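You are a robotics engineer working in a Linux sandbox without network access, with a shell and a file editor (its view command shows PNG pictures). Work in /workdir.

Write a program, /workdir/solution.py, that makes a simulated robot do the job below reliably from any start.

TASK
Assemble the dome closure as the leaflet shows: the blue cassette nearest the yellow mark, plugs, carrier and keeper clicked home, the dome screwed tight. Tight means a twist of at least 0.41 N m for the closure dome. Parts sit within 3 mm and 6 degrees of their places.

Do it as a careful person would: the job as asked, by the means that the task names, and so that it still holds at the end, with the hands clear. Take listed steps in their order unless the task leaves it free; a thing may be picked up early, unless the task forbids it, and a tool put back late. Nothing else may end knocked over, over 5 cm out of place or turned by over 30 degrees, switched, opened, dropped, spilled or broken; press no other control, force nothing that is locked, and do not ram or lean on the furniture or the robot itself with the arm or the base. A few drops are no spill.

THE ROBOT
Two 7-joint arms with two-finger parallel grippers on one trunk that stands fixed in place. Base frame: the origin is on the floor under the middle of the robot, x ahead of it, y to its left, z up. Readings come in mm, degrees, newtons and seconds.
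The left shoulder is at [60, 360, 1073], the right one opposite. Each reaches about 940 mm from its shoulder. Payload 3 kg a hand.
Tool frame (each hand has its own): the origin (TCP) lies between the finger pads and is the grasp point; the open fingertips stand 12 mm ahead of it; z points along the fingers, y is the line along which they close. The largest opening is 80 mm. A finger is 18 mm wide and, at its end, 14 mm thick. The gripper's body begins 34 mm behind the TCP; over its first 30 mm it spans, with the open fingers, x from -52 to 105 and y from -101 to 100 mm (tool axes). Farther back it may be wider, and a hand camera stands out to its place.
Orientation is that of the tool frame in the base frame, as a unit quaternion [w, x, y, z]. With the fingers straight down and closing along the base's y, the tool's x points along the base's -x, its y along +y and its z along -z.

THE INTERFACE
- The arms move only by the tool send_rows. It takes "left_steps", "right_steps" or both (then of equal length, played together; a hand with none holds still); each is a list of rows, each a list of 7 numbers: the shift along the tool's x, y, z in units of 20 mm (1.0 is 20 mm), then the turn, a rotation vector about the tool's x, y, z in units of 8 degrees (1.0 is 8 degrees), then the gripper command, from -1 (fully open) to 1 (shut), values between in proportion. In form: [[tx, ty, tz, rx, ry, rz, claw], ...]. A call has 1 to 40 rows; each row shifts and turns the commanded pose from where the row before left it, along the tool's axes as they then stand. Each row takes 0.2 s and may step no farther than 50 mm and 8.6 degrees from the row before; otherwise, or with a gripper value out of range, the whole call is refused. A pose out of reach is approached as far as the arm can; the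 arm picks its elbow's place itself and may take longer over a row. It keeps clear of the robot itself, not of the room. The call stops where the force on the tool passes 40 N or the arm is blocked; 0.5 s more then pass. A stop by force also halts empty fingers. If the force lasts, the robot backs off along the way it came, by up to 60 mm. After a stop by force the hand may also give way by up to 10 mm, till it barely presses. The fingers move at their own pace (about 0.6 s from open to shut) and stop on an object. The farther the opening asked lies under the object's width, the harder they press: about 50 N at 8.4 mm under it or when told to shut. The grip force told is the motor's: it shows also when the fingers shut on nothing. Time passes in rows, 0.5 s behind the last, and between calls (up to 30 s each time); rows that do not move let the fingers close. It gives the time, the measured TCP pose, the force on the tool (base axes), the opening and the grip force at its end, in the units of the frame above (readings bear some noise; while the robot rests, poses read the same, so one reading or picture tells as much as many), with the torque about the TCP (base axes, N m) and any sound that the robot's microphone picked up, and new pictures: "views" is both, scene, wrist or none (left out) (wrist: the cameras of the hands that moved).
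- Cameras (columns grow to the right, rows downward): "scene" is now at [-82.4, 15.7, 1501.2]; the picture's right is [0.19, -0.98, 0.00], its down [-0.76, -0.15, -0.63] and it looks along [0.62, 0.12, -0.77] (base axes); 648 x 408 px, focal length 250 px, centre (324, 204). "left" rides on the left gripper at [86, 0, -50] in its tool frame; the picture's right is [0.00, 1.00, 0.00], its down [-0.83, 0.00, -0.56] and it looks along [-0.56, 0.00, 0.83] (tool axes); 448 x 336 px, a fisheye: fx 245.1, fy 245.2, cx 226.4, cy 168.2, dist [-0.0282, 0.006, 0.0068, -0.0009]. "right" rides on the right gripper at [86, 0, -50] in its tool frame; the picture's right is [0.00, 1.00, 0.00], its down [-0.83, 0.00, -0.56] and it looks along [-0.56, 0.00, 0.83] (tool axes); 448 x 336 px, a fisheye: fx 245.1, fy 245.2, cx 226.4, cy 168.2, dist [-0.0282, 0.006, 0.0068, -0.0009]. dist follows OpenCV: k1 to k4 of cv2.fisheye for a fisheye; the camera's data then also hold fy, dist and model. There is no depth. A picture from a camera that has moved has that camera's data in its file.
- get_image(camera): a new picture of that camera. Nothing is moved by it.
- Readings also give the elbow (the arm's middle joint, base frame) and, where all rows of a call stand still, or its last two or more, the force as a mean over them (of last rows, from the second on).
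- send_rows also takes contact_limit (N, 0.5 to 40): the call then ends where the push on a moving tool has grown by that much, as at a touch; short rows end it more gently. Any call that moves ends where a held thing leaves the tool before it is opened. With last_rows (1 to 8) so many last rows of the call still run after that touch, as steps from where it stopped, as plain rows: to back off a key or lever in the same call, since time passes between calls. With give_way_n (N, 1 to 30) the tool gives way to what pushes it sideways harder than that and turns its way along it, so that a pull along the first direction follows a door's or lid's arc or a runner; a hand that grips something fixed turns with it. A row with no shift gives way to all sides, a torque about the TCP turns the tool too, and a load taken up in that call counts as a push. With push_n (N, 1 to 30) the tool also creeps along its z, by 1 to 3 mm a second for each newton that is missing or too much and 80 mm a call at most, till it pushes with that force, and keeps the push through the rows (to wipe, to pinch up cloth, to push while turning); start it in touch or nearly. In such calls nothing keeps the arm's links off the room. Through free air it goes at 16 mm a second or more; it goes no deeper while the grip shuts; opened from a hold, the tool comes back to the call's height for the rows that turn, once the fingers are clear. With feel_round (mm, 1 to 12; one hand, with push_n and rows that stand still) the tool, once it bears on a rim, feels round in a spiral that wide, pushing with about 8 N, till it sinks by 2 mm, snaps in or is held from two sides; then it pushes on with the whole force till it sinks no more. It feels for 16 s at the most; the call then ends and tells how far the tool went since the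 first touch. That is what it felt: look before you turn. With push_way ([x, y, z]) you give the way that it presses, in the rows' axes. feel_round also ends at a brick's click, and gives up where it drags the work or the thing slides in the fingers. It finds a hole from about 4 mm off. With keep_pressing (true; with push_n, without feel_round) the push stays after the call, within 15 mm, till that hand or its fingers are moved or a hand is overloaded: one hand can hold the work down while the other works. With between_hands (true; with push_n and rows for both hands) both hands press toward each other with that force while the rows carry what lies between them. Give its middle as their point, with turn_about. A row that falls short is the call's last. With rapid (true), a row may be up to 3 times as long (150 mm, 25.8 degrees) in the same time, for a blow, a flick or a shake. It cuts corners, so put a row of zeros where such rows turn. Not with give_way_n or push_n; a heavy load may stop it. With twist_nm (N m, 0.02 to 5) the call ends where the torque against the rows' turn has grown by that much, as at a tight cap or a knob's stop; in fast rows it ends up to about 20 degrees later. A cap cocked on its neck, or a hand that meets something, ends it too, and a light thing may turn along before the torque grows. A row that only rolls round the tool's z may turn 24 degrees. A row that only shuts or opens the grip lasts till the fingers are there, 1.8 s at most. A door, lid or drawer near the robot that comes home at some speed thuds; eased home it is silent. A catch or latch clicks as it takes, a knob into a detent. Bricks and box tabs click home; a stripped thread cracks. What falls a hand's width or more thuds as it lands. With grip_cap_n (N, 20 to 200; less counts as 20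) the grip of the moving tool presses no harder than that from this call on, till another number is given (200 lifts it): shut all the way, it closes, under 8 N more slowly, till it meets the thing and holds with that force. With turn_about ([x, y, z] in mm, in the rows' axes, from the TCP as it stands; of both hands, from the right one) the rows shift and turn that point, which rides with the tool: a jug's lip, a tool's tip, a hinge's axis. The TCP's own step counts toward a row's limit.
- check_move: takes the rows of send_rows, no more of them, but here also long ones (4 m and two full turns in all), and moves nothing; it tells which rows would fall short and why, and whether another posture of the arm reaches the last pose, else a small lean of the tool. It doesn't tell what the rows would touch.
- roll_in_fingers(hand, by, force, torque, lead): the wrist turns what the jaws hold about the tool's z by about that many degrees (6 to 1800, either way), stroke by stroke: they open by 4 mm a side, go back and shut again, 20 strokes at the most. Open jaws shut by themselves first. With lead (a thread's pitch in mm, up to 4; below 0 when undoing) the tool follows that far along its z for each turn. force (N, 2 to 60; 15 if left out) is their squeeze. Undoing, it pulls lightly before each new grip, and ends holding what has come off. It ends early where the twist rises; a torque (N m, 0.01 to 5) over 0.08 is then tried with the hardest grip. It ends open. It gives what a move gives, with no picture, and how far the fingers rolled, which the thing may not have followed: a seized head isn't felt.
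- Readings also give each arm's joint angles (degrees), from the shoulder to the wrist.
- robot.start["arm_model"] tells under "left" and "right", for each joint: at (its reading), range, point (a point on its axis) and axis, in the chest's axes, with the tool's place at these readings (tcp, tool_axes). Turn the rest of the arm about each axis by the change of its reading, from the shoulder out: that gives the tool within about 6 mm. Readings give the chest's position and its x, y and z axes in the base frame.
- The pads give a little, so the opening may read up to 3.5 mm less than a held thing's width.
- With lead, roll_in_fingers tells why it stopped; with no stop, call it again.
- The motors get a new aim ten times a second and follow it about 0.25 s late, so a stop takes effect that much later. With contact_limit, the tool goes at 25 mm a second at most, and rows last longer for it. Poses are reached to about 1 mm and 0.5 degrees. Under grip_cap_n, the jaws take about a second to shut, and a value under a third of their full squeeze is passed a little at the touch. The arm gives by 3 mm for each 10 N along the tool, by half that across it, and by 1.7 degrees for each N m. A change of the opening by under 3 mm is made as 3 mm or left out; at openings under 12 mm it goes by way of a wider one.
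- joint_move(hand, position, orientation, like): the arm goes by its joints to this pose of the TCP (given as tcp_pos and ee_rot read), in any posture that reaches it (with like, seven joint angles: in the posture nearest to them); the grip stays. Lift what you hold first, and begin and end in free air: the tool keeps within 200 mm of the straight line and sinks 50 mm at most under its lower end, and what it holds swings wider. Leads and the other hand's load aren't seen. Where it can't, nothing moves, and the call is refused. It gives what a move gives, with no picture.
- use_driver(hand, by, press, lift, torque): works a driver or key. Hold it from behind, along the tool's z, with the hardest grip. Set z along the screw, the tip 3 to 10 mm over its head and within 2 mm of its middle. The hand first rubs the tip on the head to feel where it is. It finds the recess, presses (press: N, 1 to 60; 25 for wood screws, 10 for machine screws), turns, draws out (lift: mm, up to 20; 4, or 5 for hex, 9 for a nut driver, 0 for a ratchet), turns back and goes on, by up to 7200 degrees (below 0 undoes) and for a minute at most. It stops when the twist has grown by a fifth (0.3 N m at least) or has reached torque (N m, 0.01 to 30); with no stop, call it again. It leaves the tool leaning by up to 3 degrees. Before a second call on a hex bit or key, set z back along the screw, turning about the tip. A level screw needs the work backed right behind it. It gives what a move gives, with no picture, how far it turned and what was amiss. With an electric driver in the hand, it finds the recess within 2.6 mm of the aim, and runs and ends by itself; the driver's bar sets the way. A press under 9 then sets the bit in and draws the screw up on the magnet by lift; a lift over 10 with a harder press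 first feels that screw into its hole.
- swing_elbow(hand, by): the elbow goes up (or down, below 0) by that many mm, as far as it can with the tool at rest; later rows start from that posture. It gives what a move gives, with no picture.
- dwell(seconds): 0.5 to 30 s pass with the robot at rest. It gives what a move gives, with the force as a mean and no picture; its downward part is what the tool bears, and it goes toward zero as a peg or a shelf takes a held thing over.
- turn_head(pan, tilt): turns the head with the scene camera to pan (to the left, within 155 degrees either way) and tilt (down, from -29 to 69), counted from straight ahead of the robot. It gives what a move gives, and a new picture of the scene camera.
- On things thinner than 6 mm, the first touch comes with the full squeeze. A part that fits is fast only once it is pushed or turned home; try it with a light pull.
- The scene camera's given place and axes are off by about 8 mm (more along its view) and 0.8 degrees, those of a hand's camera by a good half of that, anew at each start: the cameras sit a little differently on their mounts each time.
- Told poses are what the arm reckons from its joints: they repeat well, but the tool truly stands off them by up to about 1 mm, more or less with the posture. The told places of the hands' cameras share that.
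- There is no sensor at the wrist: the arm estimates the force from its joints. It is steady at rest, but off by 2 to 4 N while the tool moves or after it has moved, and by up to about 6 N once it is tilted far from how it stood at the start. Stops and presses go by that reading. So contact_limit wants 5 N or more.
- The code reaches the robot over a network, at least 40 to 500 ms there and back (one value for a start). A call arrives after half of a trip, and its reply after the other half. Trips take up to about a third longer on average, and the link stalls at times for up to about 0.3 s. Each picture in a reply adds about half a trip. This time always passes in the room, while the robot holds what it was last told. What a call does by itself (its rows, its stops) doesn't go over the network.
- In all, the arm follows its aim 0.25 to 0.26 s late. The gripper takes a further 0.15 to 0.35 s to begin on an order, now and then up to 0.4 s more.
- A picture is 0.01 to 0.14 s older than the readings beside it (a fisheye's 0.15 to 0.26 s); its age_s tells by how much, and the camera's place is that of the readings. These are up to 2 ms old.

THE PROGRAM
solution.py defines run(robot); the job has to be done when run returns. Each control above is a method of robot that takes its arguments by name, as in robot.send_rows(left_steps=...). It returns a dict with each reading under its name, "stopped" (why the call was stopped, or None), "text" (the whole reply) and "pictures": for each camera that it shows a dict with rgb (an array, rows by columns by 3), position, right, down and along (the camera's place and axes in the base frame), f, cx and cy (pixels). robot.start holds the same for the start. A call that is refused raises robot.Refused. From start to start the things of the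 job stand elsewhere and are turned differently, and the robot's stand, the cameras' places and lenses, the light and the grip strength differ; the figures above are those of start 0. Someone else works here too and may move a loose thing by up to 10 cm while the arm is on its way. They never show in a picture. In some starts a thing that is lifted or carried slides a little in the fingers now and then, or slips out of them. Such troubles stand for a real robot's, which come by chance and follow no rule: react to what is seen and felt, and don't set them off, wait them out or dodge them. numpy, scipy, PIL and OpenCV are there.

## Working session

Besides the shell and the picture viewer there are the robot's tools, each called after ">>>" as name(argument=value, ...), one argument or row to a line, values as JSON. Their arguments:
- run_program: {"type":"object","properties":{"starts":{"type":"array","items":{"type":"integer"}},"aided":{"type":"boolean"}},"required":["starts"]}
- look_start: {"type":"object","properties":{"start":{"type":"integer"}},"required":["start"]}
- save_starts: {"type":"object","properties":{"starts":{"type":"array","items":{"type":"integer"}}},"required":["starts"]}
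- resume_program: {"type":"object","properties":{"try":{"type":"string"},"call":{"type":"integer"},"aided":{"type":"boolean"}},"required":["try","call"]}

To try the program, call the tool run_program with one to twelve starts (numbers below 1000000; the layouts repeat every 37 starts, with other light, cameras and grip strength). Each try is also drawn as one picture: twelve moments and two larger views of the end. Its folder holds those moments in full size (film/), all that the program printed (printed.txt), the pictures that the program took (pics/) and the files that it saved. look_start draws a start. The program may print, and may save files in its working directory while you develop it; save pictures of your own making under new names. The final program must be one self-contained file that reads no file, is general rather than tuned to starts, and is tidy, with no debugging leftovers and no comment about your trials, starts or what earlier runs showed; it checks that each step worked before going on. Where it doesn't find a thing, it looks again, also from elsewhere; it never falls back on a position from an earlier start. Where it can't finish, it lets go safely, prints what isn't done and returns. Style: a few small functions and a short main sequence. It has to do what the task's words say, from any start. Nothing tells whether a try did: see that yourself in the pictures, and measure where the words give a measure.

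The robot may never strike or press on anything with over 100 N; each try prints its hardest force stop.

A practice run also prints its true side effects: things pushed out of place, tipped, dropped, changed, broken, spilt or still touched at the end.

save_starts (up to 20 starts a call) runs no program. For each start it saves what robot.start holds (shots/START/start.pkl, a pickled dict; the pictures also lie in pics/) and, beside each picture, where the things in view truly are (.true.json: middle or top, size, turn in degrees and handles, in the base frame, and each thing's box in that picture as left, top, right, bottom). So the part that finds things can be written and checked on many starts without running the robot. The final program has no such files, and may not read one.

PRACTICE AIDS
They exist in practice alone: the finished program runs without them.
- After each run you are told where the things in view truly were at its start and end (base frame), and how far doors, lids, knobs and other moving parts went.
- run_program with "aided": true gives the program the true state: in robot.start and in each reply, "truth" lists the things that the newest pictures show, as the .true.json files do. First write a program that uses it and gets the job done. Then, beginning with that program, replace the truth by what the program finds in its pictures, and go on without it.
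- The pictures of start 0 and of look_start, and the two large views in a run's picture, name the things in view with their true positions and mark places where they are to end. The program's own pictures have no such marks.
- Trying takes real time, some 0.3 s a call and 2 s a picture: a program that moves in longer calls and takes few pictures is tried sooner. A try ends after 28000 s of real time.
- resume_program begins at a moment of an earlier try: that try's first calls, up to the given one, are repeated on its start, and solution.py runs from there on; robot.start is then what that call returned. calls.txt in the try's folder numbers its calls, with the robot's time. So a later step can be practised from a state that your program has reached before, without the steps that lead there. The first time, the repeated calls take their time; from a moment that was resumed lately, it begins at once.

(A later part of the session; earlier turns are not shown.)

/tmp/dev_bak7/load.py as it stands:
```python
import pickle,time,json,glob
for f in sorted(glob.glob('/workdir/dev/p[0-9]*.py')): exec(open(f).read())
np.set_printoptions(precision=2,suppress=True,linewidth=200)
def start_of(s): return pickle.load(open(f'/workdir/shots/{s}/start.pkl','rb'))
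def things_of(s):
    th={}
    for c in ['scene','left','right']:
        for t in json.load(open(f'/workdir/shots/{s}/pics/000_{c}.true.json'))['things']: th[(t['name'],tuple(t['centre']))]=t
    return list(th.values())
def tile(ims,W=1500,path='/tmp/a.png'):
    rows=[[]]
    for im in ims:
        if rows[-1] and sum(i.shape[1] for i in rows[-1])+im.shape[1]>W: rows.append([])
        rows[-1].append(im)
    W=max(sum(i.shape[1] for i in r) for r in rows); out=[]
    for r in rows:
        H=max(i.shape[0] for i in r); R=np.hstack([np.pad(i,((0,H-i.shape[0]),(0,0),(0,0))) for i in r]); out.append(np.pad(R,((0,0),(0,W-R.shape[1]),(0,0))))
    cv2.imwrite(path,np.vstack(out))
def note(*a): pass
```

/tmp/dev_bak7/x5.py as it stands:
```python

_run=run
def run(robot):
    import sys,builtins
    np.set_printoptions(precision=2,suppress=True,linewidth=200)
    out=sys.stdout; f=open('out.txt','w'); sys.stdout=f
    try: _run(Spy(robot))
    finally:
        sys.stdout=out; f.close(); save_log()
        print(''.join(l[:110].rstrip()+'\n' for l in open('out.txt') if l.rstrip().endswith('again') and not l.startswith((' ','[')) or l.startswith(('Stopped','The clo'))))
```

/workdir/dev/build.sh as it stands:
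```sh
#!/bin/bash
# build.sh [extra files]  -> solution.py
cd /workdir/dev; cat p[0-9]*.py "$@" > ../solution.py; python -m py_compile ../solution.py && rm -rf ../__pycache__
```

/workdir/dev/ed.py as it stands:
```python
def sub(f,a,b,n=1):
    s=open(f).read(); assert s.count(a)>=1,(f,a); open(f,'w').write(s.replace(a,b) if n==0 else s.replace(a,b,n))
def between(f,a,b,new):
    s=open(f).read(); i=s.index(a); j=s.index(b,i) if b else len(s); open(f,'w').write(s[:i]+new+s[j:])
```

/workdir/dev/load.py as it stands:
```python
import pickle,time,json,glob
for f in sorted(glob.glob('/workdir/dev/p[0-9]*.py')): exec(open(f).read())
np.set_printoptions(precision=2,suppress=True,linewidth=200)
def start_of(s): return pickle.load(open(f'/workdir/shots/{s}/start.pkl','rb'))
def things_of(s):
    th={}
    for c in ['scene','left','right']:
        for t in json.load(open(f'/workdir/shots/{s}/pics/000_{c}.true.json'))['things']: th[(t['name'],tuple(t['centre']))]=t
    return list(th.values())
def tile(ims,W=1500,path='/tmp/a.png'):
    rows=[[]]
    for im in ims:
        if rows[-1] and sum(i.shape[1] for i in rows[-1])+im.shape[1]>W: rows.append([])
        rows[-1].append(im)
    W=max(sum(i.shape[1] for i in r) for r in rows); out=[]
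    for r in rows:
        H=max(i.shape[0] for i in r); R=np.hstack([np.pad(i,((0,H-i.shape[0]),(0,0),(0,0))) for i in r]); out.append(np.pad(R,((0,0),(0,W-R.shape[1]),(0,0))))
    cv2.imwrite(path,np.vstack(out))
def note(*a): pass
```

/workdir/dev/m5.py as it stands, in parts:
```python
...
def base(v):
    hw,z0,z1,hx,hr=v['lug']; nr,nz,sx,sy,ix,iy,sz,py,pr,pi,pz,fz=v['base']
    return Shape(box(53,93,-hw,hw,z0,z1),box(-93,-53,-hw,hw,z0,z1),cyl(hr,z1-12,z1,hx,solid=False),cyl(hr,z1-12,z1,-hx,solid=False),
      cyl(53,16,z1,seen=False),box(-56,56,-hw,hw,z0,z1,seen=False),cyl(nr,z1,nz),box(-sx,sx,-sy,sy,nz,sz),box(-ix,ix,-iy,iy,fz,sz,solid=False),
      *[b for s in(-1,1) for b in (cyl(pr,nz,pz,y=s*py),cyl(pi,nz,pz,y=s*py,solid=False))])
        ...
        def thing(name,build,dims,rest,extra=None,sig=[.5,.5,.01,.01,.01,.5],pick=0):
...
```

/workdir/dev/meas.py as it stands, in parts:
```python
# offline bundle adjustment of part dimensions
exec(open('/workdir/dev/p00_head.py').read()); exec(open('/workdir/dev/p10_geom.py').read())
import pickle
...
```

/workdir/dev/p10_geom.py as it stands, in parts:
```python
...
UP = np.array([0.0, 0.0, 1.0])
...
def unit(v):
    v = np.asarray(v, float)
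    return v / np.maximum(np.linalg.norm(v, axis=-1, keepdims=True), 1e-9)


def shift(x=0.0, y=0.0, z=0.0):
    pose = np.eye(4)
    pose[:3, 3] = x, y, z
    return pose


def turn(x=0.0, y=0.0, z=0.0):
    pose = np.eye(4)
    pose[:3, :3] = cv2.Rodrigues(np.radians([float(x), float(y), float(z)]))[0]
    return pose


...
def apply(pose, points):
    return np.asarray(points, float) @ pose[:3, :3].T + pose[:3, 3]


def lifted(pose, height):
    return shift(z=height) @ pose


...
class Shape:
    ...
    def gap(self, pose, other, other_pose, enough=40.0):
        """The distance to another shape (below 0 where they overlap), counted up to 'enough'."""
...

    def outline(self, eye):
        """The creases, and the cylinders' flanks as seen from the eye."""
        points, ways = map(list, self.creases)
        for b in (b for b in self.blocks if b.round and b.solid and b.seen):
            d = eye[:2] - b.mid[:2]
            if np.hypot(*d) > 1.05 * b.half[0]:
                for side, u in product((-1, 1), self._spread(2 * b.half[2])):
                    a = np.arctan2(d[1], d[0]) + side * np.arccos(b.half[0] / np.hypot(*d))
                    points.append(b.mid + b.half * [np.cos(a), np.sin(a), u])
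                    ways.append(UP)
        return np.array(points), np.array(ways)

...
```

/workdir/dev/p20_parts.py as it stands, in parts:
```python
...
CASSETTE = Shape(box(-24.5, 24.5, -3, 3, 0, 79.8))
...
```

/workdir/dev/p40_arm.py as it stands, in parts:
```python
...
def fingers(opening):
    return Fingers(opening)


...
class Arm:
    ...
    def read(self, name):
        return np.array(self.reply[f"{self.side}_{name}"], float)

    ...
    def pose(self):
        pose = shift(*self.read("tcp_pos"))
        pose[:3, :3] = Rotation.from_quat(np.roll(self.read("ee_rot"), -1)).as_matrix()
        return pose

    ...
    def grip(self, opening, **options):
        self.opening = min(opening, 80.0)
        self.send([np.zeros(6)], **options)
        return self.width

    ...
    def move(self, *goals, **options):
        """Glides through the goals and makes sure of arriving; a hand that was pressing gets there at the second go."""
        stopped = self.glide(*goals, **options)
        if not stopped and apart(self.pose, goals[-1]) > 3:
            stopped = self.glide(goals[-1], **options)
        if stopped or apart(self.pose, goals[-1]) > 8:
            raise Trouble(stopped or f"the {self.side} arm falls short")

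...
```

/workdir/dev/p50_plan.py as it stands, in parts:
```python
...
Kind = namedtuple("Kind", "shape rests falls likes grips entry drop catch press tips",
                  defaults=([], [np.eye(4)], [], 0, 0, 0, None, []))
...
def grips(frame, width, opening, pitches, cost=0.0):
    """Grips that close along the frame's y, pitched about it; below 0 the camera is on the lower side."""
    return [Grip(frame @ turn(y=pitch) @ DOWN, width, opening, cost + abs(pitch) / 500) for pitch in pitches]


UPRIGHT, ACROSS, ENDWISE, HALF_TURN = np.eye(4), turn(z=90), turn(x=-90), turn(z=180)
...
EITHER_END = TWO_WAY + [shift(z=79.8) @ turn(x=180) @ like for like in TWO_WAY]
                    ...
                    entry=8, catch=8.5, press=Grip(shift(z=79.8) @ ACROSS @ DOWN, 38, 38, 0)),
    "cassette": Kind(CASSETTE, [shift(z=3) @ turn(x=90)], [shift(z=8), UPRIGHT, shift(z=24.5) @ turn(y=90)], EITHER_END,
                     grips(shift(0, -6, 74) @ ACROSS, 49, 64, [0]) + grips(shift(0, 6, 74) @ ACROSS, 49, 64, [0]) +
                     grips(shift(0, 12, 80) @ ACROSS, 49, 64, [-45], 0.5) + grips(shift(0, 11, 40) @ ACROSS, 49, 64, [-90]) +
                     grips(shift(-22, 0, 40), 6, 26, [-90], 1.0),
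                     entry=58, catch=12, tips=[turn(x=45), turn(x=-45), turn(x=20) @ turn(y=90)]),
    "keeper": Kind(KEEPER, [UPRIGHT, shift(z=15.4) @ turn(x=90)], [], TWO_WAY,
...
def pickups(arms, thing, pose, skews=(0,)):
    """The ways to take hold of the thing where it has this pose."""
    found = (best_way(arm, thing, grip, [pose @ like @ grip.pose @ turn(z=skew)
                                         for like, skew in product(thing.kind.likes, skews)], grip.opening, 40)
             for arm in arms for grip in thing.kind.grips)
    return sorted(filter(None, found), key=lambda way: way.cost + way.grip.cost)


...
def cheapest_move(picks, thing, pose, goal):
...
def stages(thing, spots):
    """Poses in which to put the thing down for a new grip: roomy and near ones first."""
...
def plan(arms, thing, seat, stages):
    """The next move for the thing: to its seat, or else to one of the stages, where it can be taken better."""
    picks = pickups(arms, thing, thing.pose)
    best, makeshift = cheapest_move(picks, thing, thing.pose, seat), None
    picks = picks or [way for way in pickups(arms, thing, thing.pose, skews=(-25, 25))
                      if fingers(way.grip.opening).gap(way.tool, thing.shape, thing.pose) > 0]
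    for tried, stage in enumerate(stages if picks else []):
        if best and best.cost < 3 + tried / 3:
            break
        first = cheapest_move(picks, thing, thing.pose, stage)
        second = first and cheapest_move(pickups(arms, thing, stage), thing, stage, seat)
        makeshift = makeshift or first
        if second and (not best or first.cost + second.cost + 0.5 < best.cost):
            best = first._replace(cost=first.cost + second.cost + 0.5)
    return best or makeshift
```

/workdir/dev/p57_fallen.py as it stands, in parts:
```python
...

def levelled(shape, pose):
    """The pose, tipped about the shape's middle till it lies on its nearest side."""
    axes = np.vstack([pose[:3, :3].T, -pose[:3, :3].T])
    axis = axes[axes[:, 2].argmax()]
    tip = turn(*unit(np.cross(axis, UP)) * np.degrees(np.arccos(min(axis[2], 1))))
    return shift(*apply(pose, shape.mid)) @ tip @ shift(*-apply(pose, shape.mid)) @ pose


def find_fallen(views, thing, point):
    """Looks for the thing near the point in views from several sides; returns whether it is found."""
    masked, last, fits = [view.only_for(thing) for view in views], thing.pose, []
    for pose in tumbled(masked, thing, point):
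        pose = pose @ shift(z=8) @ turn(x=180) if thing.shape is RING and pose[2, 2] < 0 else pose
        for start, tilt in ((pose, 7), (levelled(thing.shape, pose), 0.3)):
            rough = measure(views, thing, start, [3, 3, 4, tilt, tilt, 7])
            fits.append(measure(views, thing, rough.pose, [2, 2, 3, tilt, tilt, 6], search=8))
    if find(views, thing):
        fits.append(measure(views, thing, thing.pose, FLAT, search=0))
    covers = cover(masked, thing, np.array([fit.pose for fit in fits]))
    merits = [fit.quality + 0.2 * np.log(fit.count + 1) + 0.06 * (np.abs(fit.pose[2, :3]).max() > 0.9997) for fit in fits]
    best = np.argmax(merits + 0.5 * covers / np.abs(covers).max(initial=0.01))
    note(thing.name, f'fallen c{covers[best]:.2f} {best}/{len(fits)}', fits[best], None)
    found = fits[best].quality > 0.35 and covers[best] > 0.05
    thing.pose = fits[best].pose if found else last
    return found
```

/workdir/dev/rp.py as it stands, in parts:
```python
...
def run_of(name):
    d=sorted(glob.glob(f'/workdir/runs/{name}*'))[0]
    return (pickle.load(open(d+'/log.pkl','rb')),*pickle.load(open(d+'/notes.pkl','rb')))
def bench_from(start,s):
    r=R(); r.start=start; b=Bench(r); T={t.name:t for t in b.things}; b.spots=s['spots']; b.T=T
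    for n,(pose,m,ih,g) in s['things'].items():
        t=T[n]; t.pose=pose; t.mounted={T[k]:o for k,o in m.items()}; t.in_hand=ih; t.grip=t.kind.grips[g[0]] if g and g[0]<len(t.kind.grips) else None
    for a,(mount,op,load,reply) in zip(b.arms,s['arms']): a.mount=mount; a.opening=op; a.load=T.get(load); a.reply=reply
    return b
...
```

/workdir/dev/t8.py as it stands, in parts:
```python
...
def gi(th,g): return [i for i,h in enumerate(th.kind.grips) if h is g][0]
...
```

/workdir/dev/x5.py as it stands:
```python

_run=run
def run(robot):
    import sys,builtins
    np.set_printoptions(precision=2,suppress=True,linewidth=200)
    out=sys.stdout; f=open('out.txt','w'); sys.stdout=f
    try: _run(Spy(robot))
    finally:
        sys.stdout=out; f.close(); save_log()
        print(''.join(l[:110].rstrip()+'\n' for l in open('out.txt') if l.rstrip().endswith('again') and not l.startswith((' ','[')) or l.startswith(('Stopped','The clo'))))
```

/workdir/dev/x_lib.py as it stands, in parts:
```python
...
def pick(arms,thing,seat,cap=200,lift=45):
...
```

View /tmp/a.png

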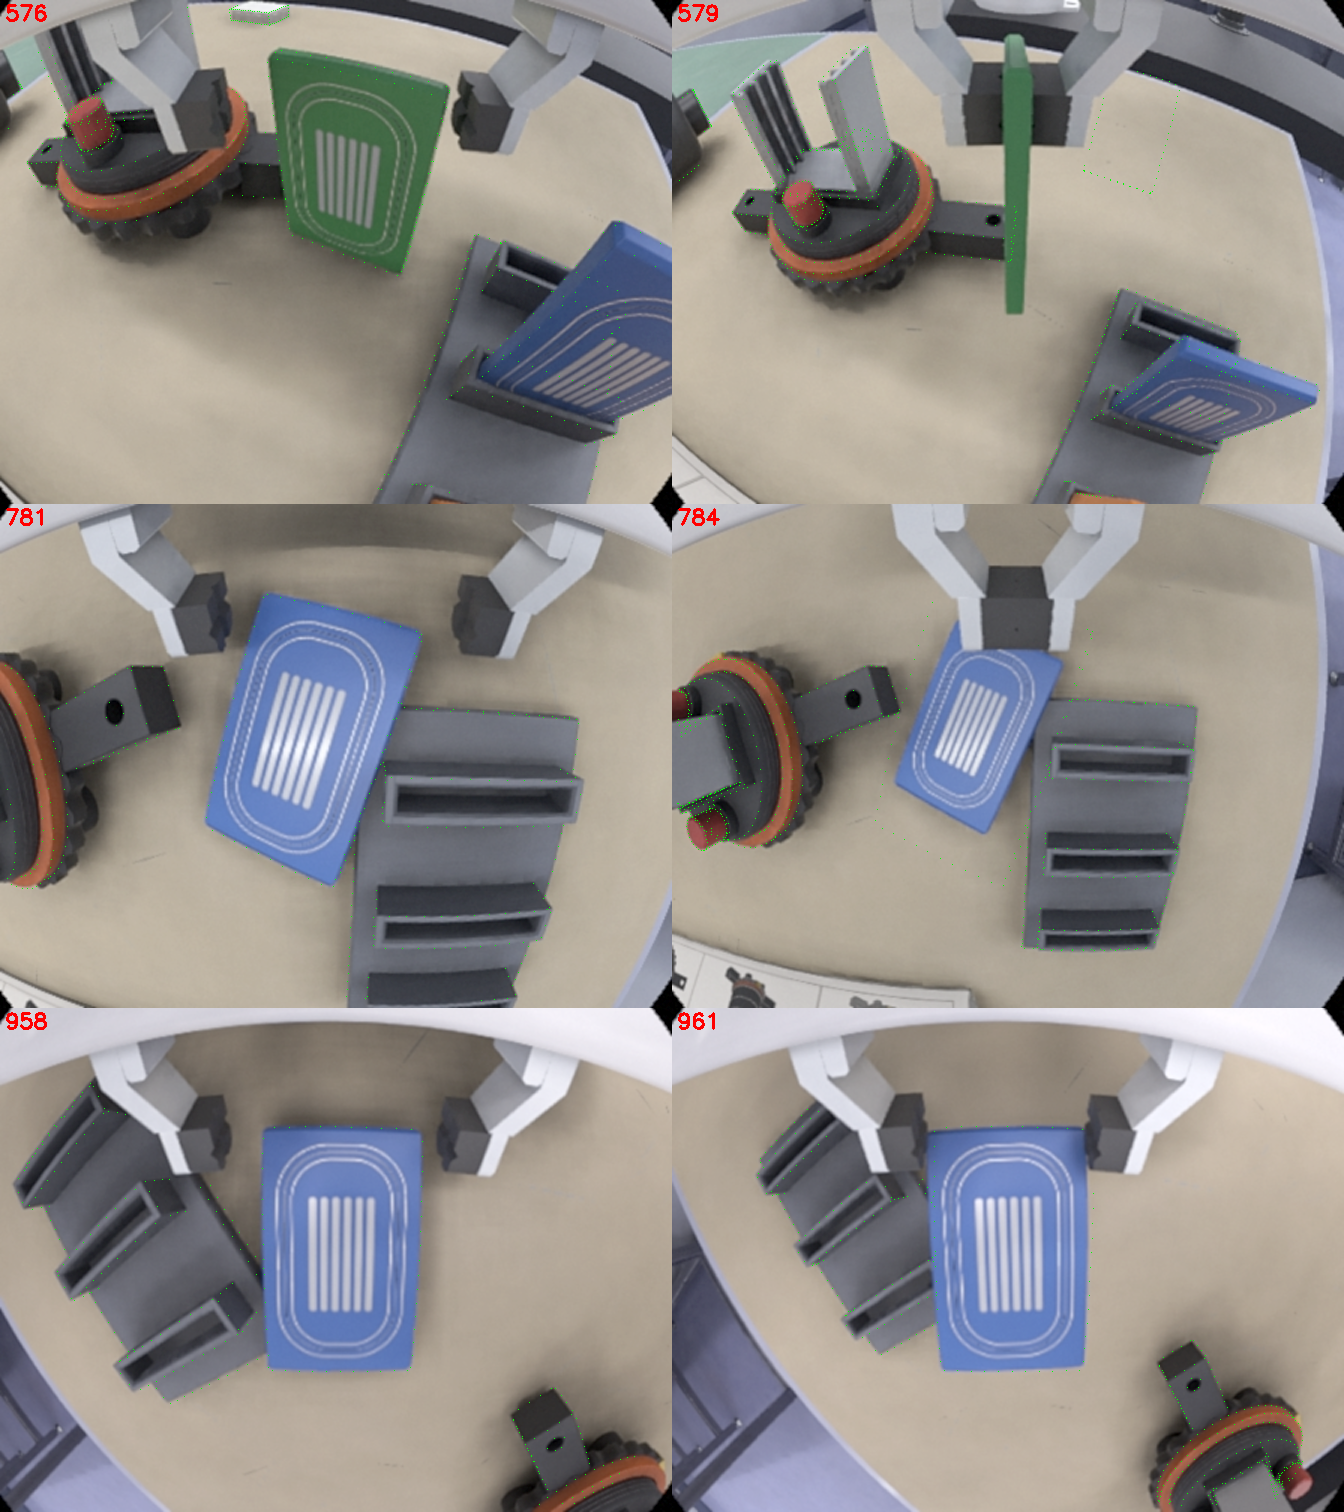

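```bash
cd /workdir/dev; export OMP_NUM_THREADS=1 OPENBLAS_NUM_THREADS=1; python - <<'E'
from ed import *
between('p57_fallen.py','def levelled','def find_fallen','')
sub('p57_fallen.py','levelled(thing.shape, pose)','thing.shape.levelled(pose)')
sub('p10_geom.py','''    def outline(self, eye):
        """The creases''','''    def levelled(self, pose):
        """The pose, tipped about the shape's middle till it lies on its nearest side."""
        axis = max([*pose[:3, :3].T, *-pose[:3, :3].T], key=itemgetter(2))
        tip = turn(*unit(np.cross(axis, UP)) * np.degrees(np.arccos(min(axis[2], 1))))
        return shift(*apply(pose, self.mid)) @ tip @ shift(*-apply(pose, self.mid)) @ pose

    def outline(self, eye):
        """The creases''')
sub('p50_plan.py','''Kind(CASSETTE, [shift(z=3) @ turn(x=90)], [shift(z=8), UPRIGHT, shift(z=24.5) @ turn(y=90)], EITHER_END,''','''Kind(CASSETTE, [UPRIGHT, shift(z=3) @ turn(x=90)], [shift(z=8), shift(z=24.5) @ turn(y=90)], EITHER_END,''')
sub('p50_plan.py','''grips(shift(-22, 0, 40), 6, 26, [-90], 1.0),
                     entry=58, catch=12, tips=[turn(x=45), turn(x=-45), turn(x=20) @ turn(y=90)]),''','''grips(shift(-22, 0, 40), 6, 26, [-90], 1.0) + grips(shift(z=74), 6, 26, [0], 2.5),
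                     entry=58, catch=12, tips=[turn(x=20) @ turn(y=90)]),''')
between('p50_plan.py','''    picks = picks or [way''','''        makeshift = makeshift or first''','''    if not picks and thing.shape is not CASSETTE:  # jaws that come askew turn a part straight, unless it is thin
        picks = [way for way in pickups(arms, thing, thing.pose, skews=(-25, 25))
                 if fingers(way.grip.opening).gap(way.tool, thing.shape, thing.pose) > 0]
    for tried, stage in enumerate(stages if picks else []):
        if best and best.cost < 3 + tried / 3:
            break
        first, rest = cheapest_move(picks, thing, thing.pose, stage), thing.shape.levelled(stage)
        second = first and cheapest_move(pickups(arms, thing, rest), thing, rest, seat)
''')
E
cat > z3.py <<'E'
exec(open('/workdir/dev/rp.py').read())
L,start,N=run_of('041_start130')
for c,name in ((556,'green'),(771,'blue'),(946,'blue'),(1032,'blue'),(1067,'blue'),(1257,'blue')):
    s=[s for r,s in N if s['n']==c][-1]; b=bench_from(start,s); t=b.T[name+' cassette']; t0=time.time()
    for a in b.arms: a.tried=[]
    m=plan(b.arms,t,lifted(b.base.pose@t.seat,t.kind.drop),stages(t,b.spots))
    print(c,m and (m.pick.arm.side,gi(t,m.pick.grip),round(float(m.cost),1),m.goal[2].round(2)),f'{time.time()-t0:.0f}s',flush=True)
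E
python z3.py; cat t8.py
```

```text
556 ('right', 5, 3.3, array([  0.  ,   0.  ,   1.  , 794.01])) 2s
771 None 0s
946 ('right', 2, 2.5, array([  0.,   0.,   1., 740.])) 1s
1032 ('right', 2, 2.6, array([  0.,   0.,   1., 740.])) 1s
1067 ('right', 3, 0.6, array([  0.,   1.,   0., 743.])) 14s
1257 ('right', 3, 0.6, array([  0.,   1.,   0., 743.])) 11s
exec(open('/workdir/dev/sv.py').read().split("\nif __n"+"ame__")[0])
class R: pass
SEATS=[('ring',shift(z=52)),('plug0',shift(0,29,47.3)),('plug1',shift(0,-29,47.3)),('carrier',shift(z=44.3)),('green',shift(0,9,54)),('orange',shift(0,0,54)),('blue',shift(0,-9,54)),('keeper',shift(z=124.3)),('dome',shift(z=41))]
def hull_spots(T):
    P=np.array([t.middle[:2] for n,t in T.items() if n!='leaflet'],np.float32)
    H=cv2.convexHull(P)
    return np.array([(x,y) for x in range(250,950,20) for y in range(-600,600,20) if cv2.pointPolygonTest(H,(x,y),True)>=0],float)
def world(s):
    d=survey_of(s); r=R(); r.start=d['start']; T=truth_of(d); things=T['base'].things
    return T,[Arm(r,x,things) for x in('left','right')]
def gi(th,g): return [i for i,h in enumerate(th.kind.grips) if h is g][0]
if __name__=='__main__':
  for s in eval(sys.argv[1]):
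    T,arms=world(s); spots=hull_spots(T); out=[]; t0=time.time()
    for n,rel in SEATS:
        th=T[n]; seat=T['base'].pose@rel; txt=n[:2]+':'
        if len(sys.argv)<3 or n.rstrip('01') in sys.argv[2]:
          for k in range(4):
            m=plan(arms,th,seat,stages(th,spots))
            if not m: txt+='XX'; break
            txt+=f"{m.pick.arm.side[0]}{gi(th,m.pick.grip)}({m.cost:.1f})"
            th.pose=m.goal
            if m.goal is seat: break
          else: txt+='XX'
          out.append(txt)
        th.pose=T['base'].pose@shift(z=24) if n=='ring' else lifted(seat,-3) if 'plug' in n else seat
    print(s,f'{time.time()-t0:.0f}s',' '.join(out),flush=True)
```

```bash
cd /workdir/dev; export OMP_NUM_THREADS=1 OPENBLAS_NUM_THREADS=1; python - <<'E'
from ed import *
sub('p50_plan.py','''    best, makeshift = cheapest_move(picks, thing, thing.pose, seat), None
''','''    best, makeshifts = cheapest_move(picks, thing, thing.pose, seat), []
''')
sub('p50_plan.py','''        makeshift = makeshift or first
''','''        makeshifts += [first._replace(cost=first.cost + tried / 10)] if first else []
''')
sub('p50_plan.py','''    return best or makeshift''','''    return best or min(makeshifts, key=lambda move: move.cost, default=None)''')
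E
python t8.py "range(0,19)" > /tmp/t8a.txt & python t8.py "range(19,37)" > /tmp/t8b.txt; wait; cat /tmp/t8a.txt /tmp/t8b.txt
```

```text
Traceback (most recent call last):
  File "/workdir/dev/t8.py", line 14, in <module>
    T,arms=world(s); spots=hull_spots(T); out=[]; t0=time.time()
           ~~~~~^^^
  File "/workdir/dev/t8.py", line 9, in world
    d=survey_of(s); r=R(); r.start=d['start']; T=truth_of(d); things=T['base'].things
  File "<string>", line 3, in survey_of
IndexError: list index out of range
Traceback (most recent call last):
  File "/workdir/dev/t8.py", line 14, in <module>
    T,arms=world(s); spots=hull_spots(T); out=[]; t0=time.time()
           ~~~~~^^^
  File "/workdir/dev/t8.py", line 9, in world
    d=survey_of(s); r=R(); r.start=d['start']; T=truth_of(d); things=T['base'].things
  File "<string>", line 3, in survey_of
IndexError: list index out of range
```

```bash
cd /workdir/dev; export OMP_NUM_THREADS=1 OPENBLAS_NUM_THREADS=1; head -8 sv.py | cut -c1-200
python t8.py "range(37,56)" > /tmp/t8a.txt & python t8.py "range(56,74)" > /tmp/t8b.txt; wait; cat /tmp/t8a.txt /tmp/t8b.txt | cut -c1-190
```

```text
exec(open('/workdir/dev/load.py').read()); exec(open('/workdir/dev/x_truth.py').read())
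import sys
def survey_of(s): return pickle.load(open(sorted(glob.glob(f'/workdir/runs/*_start{s}/survey.pkl'))[-1],'rb'))
def truth_of(d):
    u={}
    for t in d['truth']: u[(t['name'],tuple(np.round(t['centre'],-1)))]=t
    return things_from(list(u.values()))
if __name__=='__main__':
37 25s ri:r0(0.8) pl:l8(2.7)l0(1.7) pl:r0(1.5) ca:r9(1.7)l0(0.7) gr:r0(0.7) or:l1(1.0) bl:l1(1.1) ke:l2(0.9) do:r5(4.5)r3(0.4)
38 25s ri:r0(0.7) pl:r8(2.4)l0(0.9) pl:l9(2.9)l0(0.9) ca:r10(2.2)l0(0.7) gr:r0(0.6) or:r0(0.8) bl:r0(0.8) ke:l1(0.7) do:r4(1.1)
39 17s ri:r0(0.8) pl:r9(2.2)l0(1.1) pl:r0(1.1) ca:r0(0.8) gr:r0(0.6) or:l1(0.7) bl:r0(0.8) ke:l1(2.5) do:r5(4.1)l2(0.4)
40 17s ri:r0(0.8) pl:r0(1.2) pl:l8(2.2)l0(1.2) ca:r10(2.6)r0(1.1) gr:r0(0.6) or:r1(0.8) bl:r1(0.7) ke:r0(0.7) do:l2(0.4)
41 21s ri:l0(0.8) pl:l9(2.3)l0(1.2) pl:r0(0.9) ca:l0(0.6) gr:r1(0.6) or:l0(0.8) bl:r1(0.8) ke:r0(0.7) do:l2(0.3)
42 15s ri:r0(0.8) pl:l3(2.3)l0(1.1) pl:l0(1.2) ca:r0(2.4) gr:r0(0.6) or:l1(0.8) bl:r0(0.7) ke:r1(0.7) do:r5(4.2)l2(0.3)
43 10s ri:r0(0.8) pl:l0(0.9) pl:r0(2.9) ca:l0(0.7) gr:r0(0.6) or:l1(0.7) bl:r0(0.8) ke:r0(0.7) do:XX
44 15s ri:r0(0.8) pl:r0(0.9) pl:r4(2.5)l0(1.3) ca:r0(0.6) gr:r0(0.6) or:l1(1.5)r1(0.7) bl:r1(1.0) ke:r2(1.2) do:r3(0.7)
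45 13s ri:l0(0.8) pl:l0(1.1) pl:l4(2.2)l0(1.0) ca:l4(1.6)r0(0.6) gr:l0(0.6) or:l0(0.8) bl:l0(0.8) ke:r0(0.9) do:l3(1.8)
46 20s ri:r0(0.7) pl:r9(2.4)l0(1.2) pl:l8(2.6)r0(1.4) ca:l5(1.9)r0(0.9) gr:r0(0.6) or:r0(0.8) bl:r0(0.7) ke:r0(0.7) do:l1(0.7)
47 31s ri:r0(0.8) pl:l9(2.5)r0(1.1) pl:l9(2.4)r0(1.1) ca:l2(3.0)r0(0.9) gr:l1(0.7) or:l1(0.7) bl:l1(0.8) ke:r0(0.7) do:l6(5.0)l2(0.3)
48 46s ri:r0(0.8) pl:l2(2.6)l0(1.4) pl:r9(2.5)l0(1.4) ca:l0(0.6) gr:r0(0.6) or:r0(0.7) bl:r0(0.7) ke:l0(0.6) do:r5(3.5)l2(0.4)
49 19s ri:r0(0.8) pl:l5(2.7)l0(1.2) pl:l0(1.2) ca:l3(1.7)l0(0.7) gr:r0(0.6) or:l0(0.7) bl:l0(0.7) ke:r0(0.7) do:r2(0.7)
50 20s ri:r0(0.8) pl:l8(2.0)l0(1.0) pl:r0(1.1) ca:l2(1.5)l0(0.6) gr:r0(0.5) or:r0(0.7) bl:r0(0.7) ke:r0(0.7) do:r4(2.3)
51 27s ri:r0(0.9) pl:r9(2.1)l0(1.0) pl:r9(2.2)l0(1.1) ca:l0(0.4) gr:l1(0.6) or:l0(0.8) bl:l0(0.7) ke:l0(0.7) do:r4(2.3)
52 12s ri:r0(0.9) pl:r0(0.9) pl:r0(1.1) ca:r2(1.6)r0(0.7) gr:l1(0.6) or:l0(0.8) bl:l0(0.8) ke:r2(1.0) do:r3(0.8)
53 51s ri:l0(0.8) pl:l8(2.7)l0(1.2) pl:r5(2.6)r0(1.2) ca:r0(0.7) gr:r1(0.6) or:l0(0.8) bl:r1(0.8) ke:l1(0.7) do:r3(0.3)
54 27s ri:r0(0.8) pl:l8(3.3)l0(1.4) pl:r6(4.9)r0(2.9) ca:r0(1.2) gr:l1(0.6) or:l0(0.7) bl:l0(0.7) ke:r0(0.7) do:r2(0.4)
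55 29s ri:r0(0.8) pl:l8(2.3)l0(1.2) pl:r8(2.7)l0(1.6) ca:l0(2.5)r1(0.2) gr:l1(0.6) or:l0(0.7) bl:l0(0.7) ke:r0(0.7) do:r4(0.9)
56 63s ri:r0(1.2) pl:l8(3.6)r0(2.4) pl:r5(4.0)r0(2.5) ca:l2(2.3)l0(1.4) gr:r0(0.6) or:r0(0.8) bl:r0(0.8) ke:r5(1.1) do:r3(0.9)
57 24s ri:r0(0.8) pl:l8(2.2)l0(1.0) pl:r9(2.2)l0(1.0) ca:l0(0.6) gr:l0(0.5) or:l1(0.7) bl:l1(0.7) ke:l0(0.7) do:r3(0.5)
58 18s ri:r0(0.8) pl:l8(2.2)l0(1.0) pl:l0(1.2) ca:r4(2.2)l0(1.1) gr:l0(0.6) or:l0(0.7) bl:l0(0.7) ke:r0(0.6) do:r3(0.7)
59 68s ri:l0(0.8) pl:r0(1.2) pl:r0(1.8) ca:r5(0.6)r0(2.6)r1(0.3) gr:r1(0.6) or:l1(0.7) bl:r0(0.7) ke:r1(0.7) do:r4(0.8)
60 17s ri:r0(0.7) pl:r9(2.4)l0(1.2) pl:l3(2.7)l0(1.2) ca:r3(2.9)r0(1.9) gr:r0(0.6) or:l0(0.8) bl:l0(0.8) ke:r0(0.7) do:r3(1.1)
61 19s ri:r0(1.0) pl:l9(2.4)l0(1.2) pl:r0(1.2) ca:r0(0.8) gr:l0(0.7) or:l1(0.8) bl:l1(0.8) ke:l3(1.7)l0(0.7) do:r5(3.5)l2(0.4)
62 23s ri:r0(0.8) pl:r9(2.6)l0(1.3) pl:l8(3.6)r0(1.0) ca:l0(0.6) gr:r0(0.6) or:l1(0.7) bl:l1(0.7) ke:r0(0.6) do:r1(0.4)
63 22s ri:l0(0.8) pl:r9(2.8)l0(1.4) pl:r0(1.3) ca:l9(3.9)r0(1.2) gr:r1(0.6) or:l1(0.7) bl:l1(0.8) ke:r0(0.7) do:r3(0.6)
64 24s ri:l0(0.8) pl:l0(1.9) pl:l9(2.2)r0(0.9) ca:r0(0.7) gr:l0(0.5) or:l1(0.7) bl:l1(0.7) ke:l0(0.7) do:r3(0.4)
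65 23s ri:r0(0.8) pl:l0(0.9) pl:l8(3.8)r0(2.2) ca:r9(1.6)l0(0.6) gr:r0(0.5) or:r1(0.8) bl:r1(0.7) ke:l1(0.7) do:l2(0.4)
66 17s ri:r0(0.8) pl:r0(0.9) pl:r5(3.0)l0(1.3) ca:l2(2.2)r0(1.2) gr:l0(0.5) or:l0(0.7) bl:l0(0.7) ke:l1(0.7) do:l2(0.5)
67 25s ri:r0(0.8) pl:l4(2.7)r0(1.2) pl:r9(2.2)l0(1.0) ca:l8(1.6)l0(0.6) gr:r0(0.6) or:r1(0.8) bl:r1(0.7) ke:r1(0.7) do:l3(0.7)
68 29s ri:r0(0.8) pl:l8(2.5)l0(1.2) pl:l8(2.5)r0(1.2) ca:r3(2.9)r0(1.9) gr:r0(0.6) or:r0(0.8) bl:r0(0.8) ke:l0(0.7) do:r5(3.3)l2(0.4)
69 37s ri:l0(0.8) pl:r0(1.1) pl:l8(2.2)l0(1.1) ca:r9(1.7)l0(0.6) gr:r1(0.6) or:l1(0.7) bl:l1(0.7) ke:l1(0.7) do:r3(0.4)
70 18s ri:r1(1.4) pl:l0(1.3) pl:l0(0.9) ca:r2(1.5)r0(0.6) gr:l1(0.6) or:l1(0.8) bl:l1(0.8) ke:l0(0.6) do:l6(5.4)l3(0.3)
71 30s ri:r0(0.8) pl:r9(2.5)l0(1.2) pl:r4(2.5)l0(1.2) ca:l0(1.7) gr:l1(0.7) or:l1(0.9) bl:l1(0.8) ke:l0(0.7) do:r5(3.0)l2(0.4)
72 24s ri:r0(0.8) pl:l8(2.5)r0(1.3) pl:l8(2.7)r0(1.0) ca:r9(2.4)l0(1.3) gr:l1(0.6) or:l1(0.8) bl:l1(0.7) ke:r0(0.7) do:l4(2.2)
73 27s ri:r0(0.8) pl:r9(2.1)r0(1.0) pl:r2(2.2)r0(1.0) ca:r0(0.5) gr:l1(0.5) or:l0(0.7) bl:l0(0.7) ke:r0(0.8) do:r3(0.8)
```

```bash
cd /workdir/dev; ./build.sh x_truth.py x_log.py x_chaos.py x5.py
```

```text
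(no output)
```

>>> run_program(
  starts=[131,132,133,134,135,155],
  aided=true,
)

```text
start 131: the program ran to its end; ended at 2035 s after 1148 calls; force stops 0; side effects: none; picture: runs/042_start131/film.png
truly, at the start (base frame, mm): closure base middle [641.0, 44.0, 766.0], turned 32.0 degrees; blue splice cassette middle [662.0, 215.0, 788.0], turned -87.0 degrees; orange splice cassette middle [704.0, 218.0, 788.0], turned -87.0 degrees; green splice cassette middle [621.0, 213.0, 788.0], turned -87.0 degrees; sealing ring middle [521.0, -267.0, 744.0], turned -28.0 degrees; port plug middle [568.0, -90.0, 748.0], turned 71.0 degrees; port plug middle [556.0, 242.0, 748.0], turned 90.0 degrees; cassette carrier middle [443.0, 125.0, 755.0], turned 146.0 degrees; cassette keeper middle [437.0, -78.0, 747.0], turned -26.0 degrees; closure dome middle [689.0, -167.0, 787.0], turned -152.0 degrees; slotted stand middle [662.0, 215.0, 753.0], turned -87.0 degrees
truly, at the end (base frame, mm): closure base middle [640.0, 45.0, 766.0], turned 32.0 degrees; blue splice cassette middle [662.0, 215.0, 788.0], turned -87.0 degrees; orange splice cassette middle [704.0, 218.0, 788.0], turned -87.0 degrees; green splice cassette middle [648.0, 110.0, 761.0], turned -117.0 degrees; sealing ring middle [640.0, 45.0, 768.0], turned -163.0 degrees; port plug middle [625.0, 69.0, 795.0], turned 127.0 degrees; port plug middle [656.0, 20.0, 795.0], turned 111.0 degrees; cassette carrier middle [640.0, 45.0, 818.0], turned 32.0 degrees; cassette keeper middle [437.0, -78.0, 747.0], turned -26.0 degrees; closure dome middle [689.0, -167.0, 787.0], turned -152.0 degrees
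ring: the ring isn't held as it should be; trying again
first plug: the first plug isn't held as it should be; trying again
green cassette: dropped on purpose; trying again
green cassette: no way to take the green cassette; trying again
green cassette: no way to take the green cassette; trying again
green cassette: no way to take the green cassette; trying again
green cassette: no way to take the green cassette; trying again
green cassette: no way to take the green cassette; trying again
green cassette: no way to take the green cassette; trying again
green cassette: no way to take the green cassette; trying again
green cassette: no way to take the green cassette; trying again
green cassette: no way to take the green cassette; trying again
green cassette: no way to take the green cassette; trying again
green cassette: no way to take the green cassette; trying again
green cassette: no way to take the green cassette; trying again
green cassette: no way to take the green cassette; trying again
green cassette: no way to take the green cassette; trying again
Stopped: green cassette FAILED [('green splice cassette', [648.0, 110.0, 761.0], 90)]. Not done: the green cas

start 132: the program ran to its end; ended at 3145 s after 1627 calls; force stops 2, the hardest at 40 N; side effects: none; picture: runs/042_start132/film.png
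truly, at the start (base frame, mm): closure base middle [577.0, 5.0, 766.0], turned -90.0 degrees; blue splice cassette middle [614.0, 191.0, 788.0], turned -111.0 degrees; orange splice cassette middle [653.0, 177.0, 788.0], turned -111.0 degrees; green splice cassette middle [575.0, 206.0, 788.0], turned -111.0 degrees; sealing ring middle [550.0, -191.0, 744.0], turned 31.0 degrees; port plug middle [384.0, 148.0, 748.0], turned 106.0 degrees; port plug middle [465.0, 183.0, 748.0], turned 96.0 degrees; cassette carrier middle [699.0, -41.0, 755.0], turned -66.0 degrees; cassette keeper middle [410.0, 66.0, 747.0], turned 120.0 degrees; closure dome middle [707.0, -228.0, 787.0], turned 3.0 degrees; slotted stand middle [614.0, 191.0, 753.0], turned -111.0 degrees; leaflet middle [862.0, 22.0, 873.0], turned -90.0 degrees
truly, at the end (base frame, mm): closure base middle [511.0, -1.0, 766.0], turned -89.0 degrees; blue splice cassette middle [502.0, -1.0, 834.0], turned -90.0 degrees; orange splice cassette middle [511.0, -2.0, 834.0], turned 91.0 degrees; green splice cassette middle [520.0, -1.0, 834.0], turned 91.0 degrees; sealing ring middle [512.0, -1.0, 768.0], turned 98.0 degrees; port plug middle [540.0, -1.0, 795.0], turned 46.0 degrees; port plug middle [482.0, -2.0, 795.0], turned -57.0 degrees; cassette carrier middle [511.0, -1.0, 818.0], turned 91.0 degrees; cassette keeper middle [511.0, -1.0, 871.0], turned 91.0 degrees; closure dome middle [710.0, -232.0, 786.0], turned 9.0 degrees
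second plug: dropped on purpose; trying again
green cassette: dropped on purpose; trying again
orange cassette: dropped on purpose; trying again
dome: the dome isn't held as it should be; trying again
dome: the dome's knob isn't held; trying again
dome: the dome's knob isn't held; trying again
dome: the dome's knob isn't held; trying again
dome: the dome's knob isn't held; trying again
dome: stopped in row 6 (right hand): the force on the tool passed its limit at 40 N (the readings are from aft
dome: the dome's knob isn't held; trying again
dome: the dome's knob isn't held; trying again
dome: the dome's knob isn't held; trying again
dome: stopped in row 6 (right hand): the force on the tool passed its limit at 40 N (the readings are from aft
dome: the dome's knob isn't held; trying again
Stopped: dome FAILED [('closure dome', [710.0, -232.0, 786.0], 90)]. Not done: the dome isn't screwed tight.

start 133: the program ran to its end; ended at 1997 s after 1105 calls; force stops 1, the hardest at 43 N; side effects: none; picture: runs/042_start133/film.png
truly, at the start (base frame, mm): closure base middle [549.0, 68.0, 766.0], turned 5.0 degrees; blue splice cassette middle [535.0, 217.0, 788.0], turned -62.0 degrees; orange splice cassette middle [572.0, 236.0, 788.0], turned -62.0 degrees; green splice cassette middle [498.0, 197.0, 788.0], turned -62.0 degrees; sealing ring middle [400.0, -188.0, 744.0], turned 71.0 degrees; port plug middle [370.0, 22.0, 748.0], turned -79.0 degrees; port plug middle [613.0, -228.0, 748.0], turned 108.0 degrees; cassette carrier middle [407.0, 189.0, 755.0], turned 96.0 degrees; cassette keeper middle [309.0, 58.0, 747.0], turned 49.0 degrees; closure dome middle [590.0, -96.0, 787.0], turned -13.0 degrees; slotted stand middle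 [535.0, 217.0, 753.0], turned -62.0 degrees; leaflet middle [812.0, 71.0, 873.0], turned -105.0 degrees
truly, at the end (base frame, mm): closure base middle [392.0, -100.0, 766.0], turned 0.0 degrees; blue splice cassette middle [535.0, 216.0, 788.0], turned -62.0 degrees; sealing ring middle [393.0, -100.0, 768.0], turned -62.0 degrees; closure dome middle [392.0, -100.0, 844.0], turned -25.0 degrees
ring: dropped on purpose; trying again
second plug: the second plug isn't held as it should be; trying again
second plug: the second plug doesn't go in; trying again
carrier: dropped on purpose; trying again
orange cassette: dropped on purpose; trying again
blue cassette: the blue cassette isn't held as it should be; trying again
The closure is assembled and its dome is tight.

start 134: the program ran to its end; ended at 2119 s after 1185 calls; force stops 1, the hardest at 42 N; side effects: none; picture: runs/042_start134/film.png
truly, at the start (base frame, mm): closure base middle [594.0, 64.0, 766.0], turned -133.0 degrees; blue splice cassette middle [535.0, 227.0, 788.0], turned -73.0 degrees; orange splice cassette middle [575.0, 239.0, 788.0], turned -73.0 degrees; green splice cassette middle [494.0, 214.0, 788.0], turned -73.0 degrees; sealing ring middle [725.0, -190.0, 744.0], turned -137.0 degrees; port plug middle [674.0, 24.0, 748.0], turned -112.0 degrees; port plug middle [749.0, 85.0, 748.0], turned 124.0 degrees; cassette carrier middle [429.0, 128.0, 755.0], turned 158.0 degrees; cassette keeper middle [427.0, -12.0, 747.0], turned -59.0 degrees; closure dome middle [810.0, -40.0, 787.0], turned 34.0 degrees; slotted stand middle [535.0, 227.0, 753.0], turned -73.0 degrees; leaflet middle [819.0, 285.0, 873.0], turned -42.0 degrees
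truly, at the end (base frame, mm): closure base middle [512.0, 3.0, 766.0], turned -179.0 degrees; sealing ring middle [512.0, 2.0, 768.0], turned 162.0 degrees; closure dome middle [512.0, 3.0, 844.0], turned -70.0 degrees
first plug: dropped on purpose; trying again
second plug: dropped on purpose; trying again
second plug: the second plug isn't where it was; trying again
second plug: stopped (right hand): the held thing left the tool; the commanded pose is now the measured one; t
carrier: the carrier isn't held as it should be; trying again
green cassette: the green cassette isn't held as it should be; trying again
orange cassette: the orange cassette isn't held as it should be; trying again
The closure is assembled and its dome is tight.

start 135: the program ran to its end; ended at 1942 s after 988 calls; force stops 2, the hardest at 42 N; side effects: none; picture: runs/042_start135/film.png
truly, at the start (base frame, mm): closure base middle [676.0, 169.0, 766.0], turned 28.0 degrees; blue splice cassette middle [542.0, 252.0, 788.0], turned -61.0 degrees; orange splice cassette middle [579.0, 272.0, 788.0], turned -61.0 degrees; green splice cassette middle [505.0, 232.0, 788.0], turned -61.0 degrees; sealing ring middle [786.0, -134.0, 744.0], turned 38.0 degrees; port plug middle [697.0, 41.0, 748.0], turned -119.0 degrees; port plug middle [748.0, -30.0, 748.0], turned 46.0 degrees; cassette carrier middle [572.0, -52.0, 755.0], turned 52.0 degrees; cassette keeper middle [774.0, 81.0, 747.0], turned 65.0 degrees; closure dome middle [893.0, -17.0, 787.0], turned -126.0 degrees; slotted stand middle [542.0, 252.0, 753.0], turned -61.0 degrees
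truly, at the end (base frame, mm): closure base middle [674.0, 165.0, 766.0], turned 35.0 degrees; green splice cassette middle [506.0, 231.0, 788.0], turned -62.0 degrees; sealing ring middle [674.0, 165.0, 768.0], turned 147.0 degrees; cassette keeper middle [575.0, 8.0, 747.0], turned 8.0 degrees; closure dome middle [674.0, 165.0, 844.0], turned 29.0 degrees
carrier: dropped on purpose; trying again
green cassette: the green cassette isn't held as it should be; trying again
orange cassette: stopped in row 4 (left hand): the held thing left the tool; the commanded pose is now the mea
blue cassette: dropped on purpose; trying again
keeper: the keeper isn't held as it should be; trying again
keeper: the keeper isn't held as it should be; trying again
The closure is assembled and its dome is tight.

start 155: the program ran to its end; ended at 2297 s after 1234 calls; force stops 0; side effects: none; picture: runs/042_start155/film.png
truly, at the start (base frame, mm): closure base middle [323.0, 148.0, 766.0], turned -128.0 degrees; blue splice cassette middle [523.0, 289.0, 788.0], turned -55.0 degrees; orange splice cassette middle [557.0, 313.0, 788.0], turned -55.0 degrees; green splice cassette middle [489.0, 265.0, 788.0], turned -55.0 degrees; sealing ring middle [667.0, -74.0, 744.0], turned 85.0 degrees; port plug middle [519.0, -77.0, 748.0], turned 133.0 degrees; port plug middle [578.0, 70.0, 748.0], turned 19.0 degrees; cassette carrier middle [481.0, 101.0, 755.0], turned -1.0 degrees; cassette keeper middle [662.0, 171.0, 747.0], turned -31.0 degrees; closure dome middle [748.0, 64.0, 787.0], turned 43.0 degrees; slotted stand middle [523.0, 289.0, 753.0], turned -55.0 degrees; leaflet middle [747.0, 360.0, 873.0], turned -52.0 degrees
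truly, at the end (base frame, mm): closure base middle [507.0, 3.0, 766.0], turned -91.0 degrees; sealing ring middle [507.0, 2.0, 768.0], turned 134.0 degrees; closure dome middle [507.0, 3.0, 844.0], turned 45.0 degrees
ring: stopped in row 4 (right hand): the held thing left the tool; the commanded pose is now the measured one;
ring: dropped on purpose; trying again
first plug: dropped on purpose; trying again
first plug: the first plug isn't where it was; trying again
green cassette: dropped on purpose; trying again
orange cassette: the orange cassette isn't held as it should be; trying again
blue cassette: the blue cassette isn't held as it should be; trying again
keeper: the keeper isn't held as it should be; trying again
dome: dropped on purpose; trying again
The closure is assembled and its dome is tight.
```

```bash
cd /workdir/dev; grep -A22 "PLAN blue" ../runs/042_start133/out.txt | sed -E 's/ +/ /g' | cut -c1-150 | head -40; echo; grep -A16 "PLAN dome" ../runs/042_start132/out.txt | sed -E 's/ +/ /g' | cut -c1-150 | head -40
```

```text
 921 PLAN blue cassette left [1] 0.8 direct
 937 stand tracked q0.78 n352 [-0.5 -0.1 -0.6 0. -0. -0.1] E[-0. -0. -1.]
 940 stand tracked q0.66 n352 [ 0. 0.1 -0. -0. -0. 0.1] E[ 0. -0. -1.]
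 943 blue cassette held q0.81 n115 [ 0. 0. -0.2 -0.1 -0.6 -0. ] E[ 1. 1. -1.]
 943 blue cassette loose q0.81 n115 [ 0.7 -0. -0.6 -0. -1. 0. ] E[ 0. 1. -1.]
 944 CHAOS blue cassette [535.5 216.9 792. -0.1 0.1 -62.3]
blue cassette: the blue cassette isn't held as it should be; trying again
[950] TROUBLE [ 391.1 -113.2 943.9] F[-1. -2. -0.] w0.0 
[950] TROUBLE [ 300.1 -659.9 1130. ] F[-0. -0. -0.] w79.8 
 968 base found q0.56 n790 [ 0.5 -0. -0. -0. -0. 0.2] E[ 0. 0. -0.]
 973 blue cassette seated q0.51 n106 [ 0.2 -3.9 0.2 -4.7 -0.3 -0.3] E[-143. -324. 46.]
 979 keeper found q0.63 n186 [ 0.7 0.1 -0. 0. -0. 0.2] E[ 0. -0. -0.]
 979 PLAN keeper right [1] 0.7 direct
 984 keeper tracked q0.86 n145 [-0.7 1. -0.4 0. 0. 0.3] E[-0. 1. -1.]
 987 keeper tracked q0.66 n144 [ 0.5 0.2 0.3 -0. -0. -0.6] E[ 0. 1. -0.]
 990 keeper held q0.65 n128 [ 0.1 0.3 0.1 -0.1 -0.5 0.1] E[-1. 1. -0.]
 990 keeper loose q0.66 n127 [ 0.1 0.3 0.3 -0.2 -1.1 0.1] E[-1. 1. -1.]
 996 keeper held q0.79 n111 [ 0.2 0.1 0.1 -0. -0.4 0.1] E[ 0. -0. -1.]
 996 keeper loose q0.84 n110 [ 0.4 0. -0.2 -0. -0.2 0.2] E[ 0. -0. -0.]
 996 base tracked q0.56 n727 [-0. -0.4 0. -0. -0. -0.2] E[ 0. -0. 0.]
 998 keeper held q0.79 n112 [ 0.2 0.1 0. -0.1 -0.4 0.2] E[ 0. -0. 0.]
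 998 keeper loose q0.83 n110 [ 0.4 0.1 -0.1 -0.1 -0.4 0.3] E[-0. -0. 0.]
 998 base tracked q0.56 n656 [ 0. -0.1 0. -0. -0. -0.1] E[ 0. -0. 0.]

 692 PLAN dome right [3] 0.7 direct
 698 dome tracked q0.65 n85 [-0. 0.3 0.4 -0.1 -0. -0. ] E[-0. -0. 0.]
 701 dome tracked q0.85 n45 [-0.2 -0.4 0.2 0. -0. 0. ] E[-0. -1. 0.]
 704 dome held q0.83 n49 [-0.1 0.1 0.4 0. -0.2 -0. ] E[-0. -1. 0.]
 704 dome loose q0.83 n49 [-0.1 0.1 0.5 0. -0.1 -0. ] E[-0. -1. 0.]
 705 CHAOS dome [ 709.9 -300.6 831.6 -71. 67.9 71.2]
dome: the dome isn't held as it should be; trying again
[711] TROUBLE [ 299.9 661.2 1129.9] F[ 1. -0. -2.] w79.6 
[711] TROUBLE [ 577.2 5.8 1045.5] F[2. 1. 1.] w0.0 
 730 base found q0.84 n190 [ 2.2 -0. 0. -0. 0. 0.7] E[ 1. -0. -1.]
 735 dome seated q0.49 n195 [-1.6 2.9 -0.1 -1.3 1.7 0. ] E[-133. 237. 65.]
 751 base tracked q0.54 n275 [ 0.1 0.5 0.2 -0. -0. -0.8] E[ 1. 0. -1.]
 754 base tracked q0.39 n206 [-0.1 -0.4 0.2 -0. -0. 0.1] E[ 1. -0. -0.]
 765 dome down q0.44 n198 [-1.6 3.4 -3.5 -0.4 0.6 -0. ] E[-133. 239. 62.]
 765 base tracked q0.44 n382 [-0.8 0. 0. -0. 0. 0.5] E[-0. -0. -0.]
[767] rolled [579.2 4.7 919.9] F[ 1. -0. 1.] w0.0 fingers rolled: 0.0 | strokes: 0 | stopped: the jaws are shut, and hold nothing
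dome: the dome's knob isn't held; trying again
```

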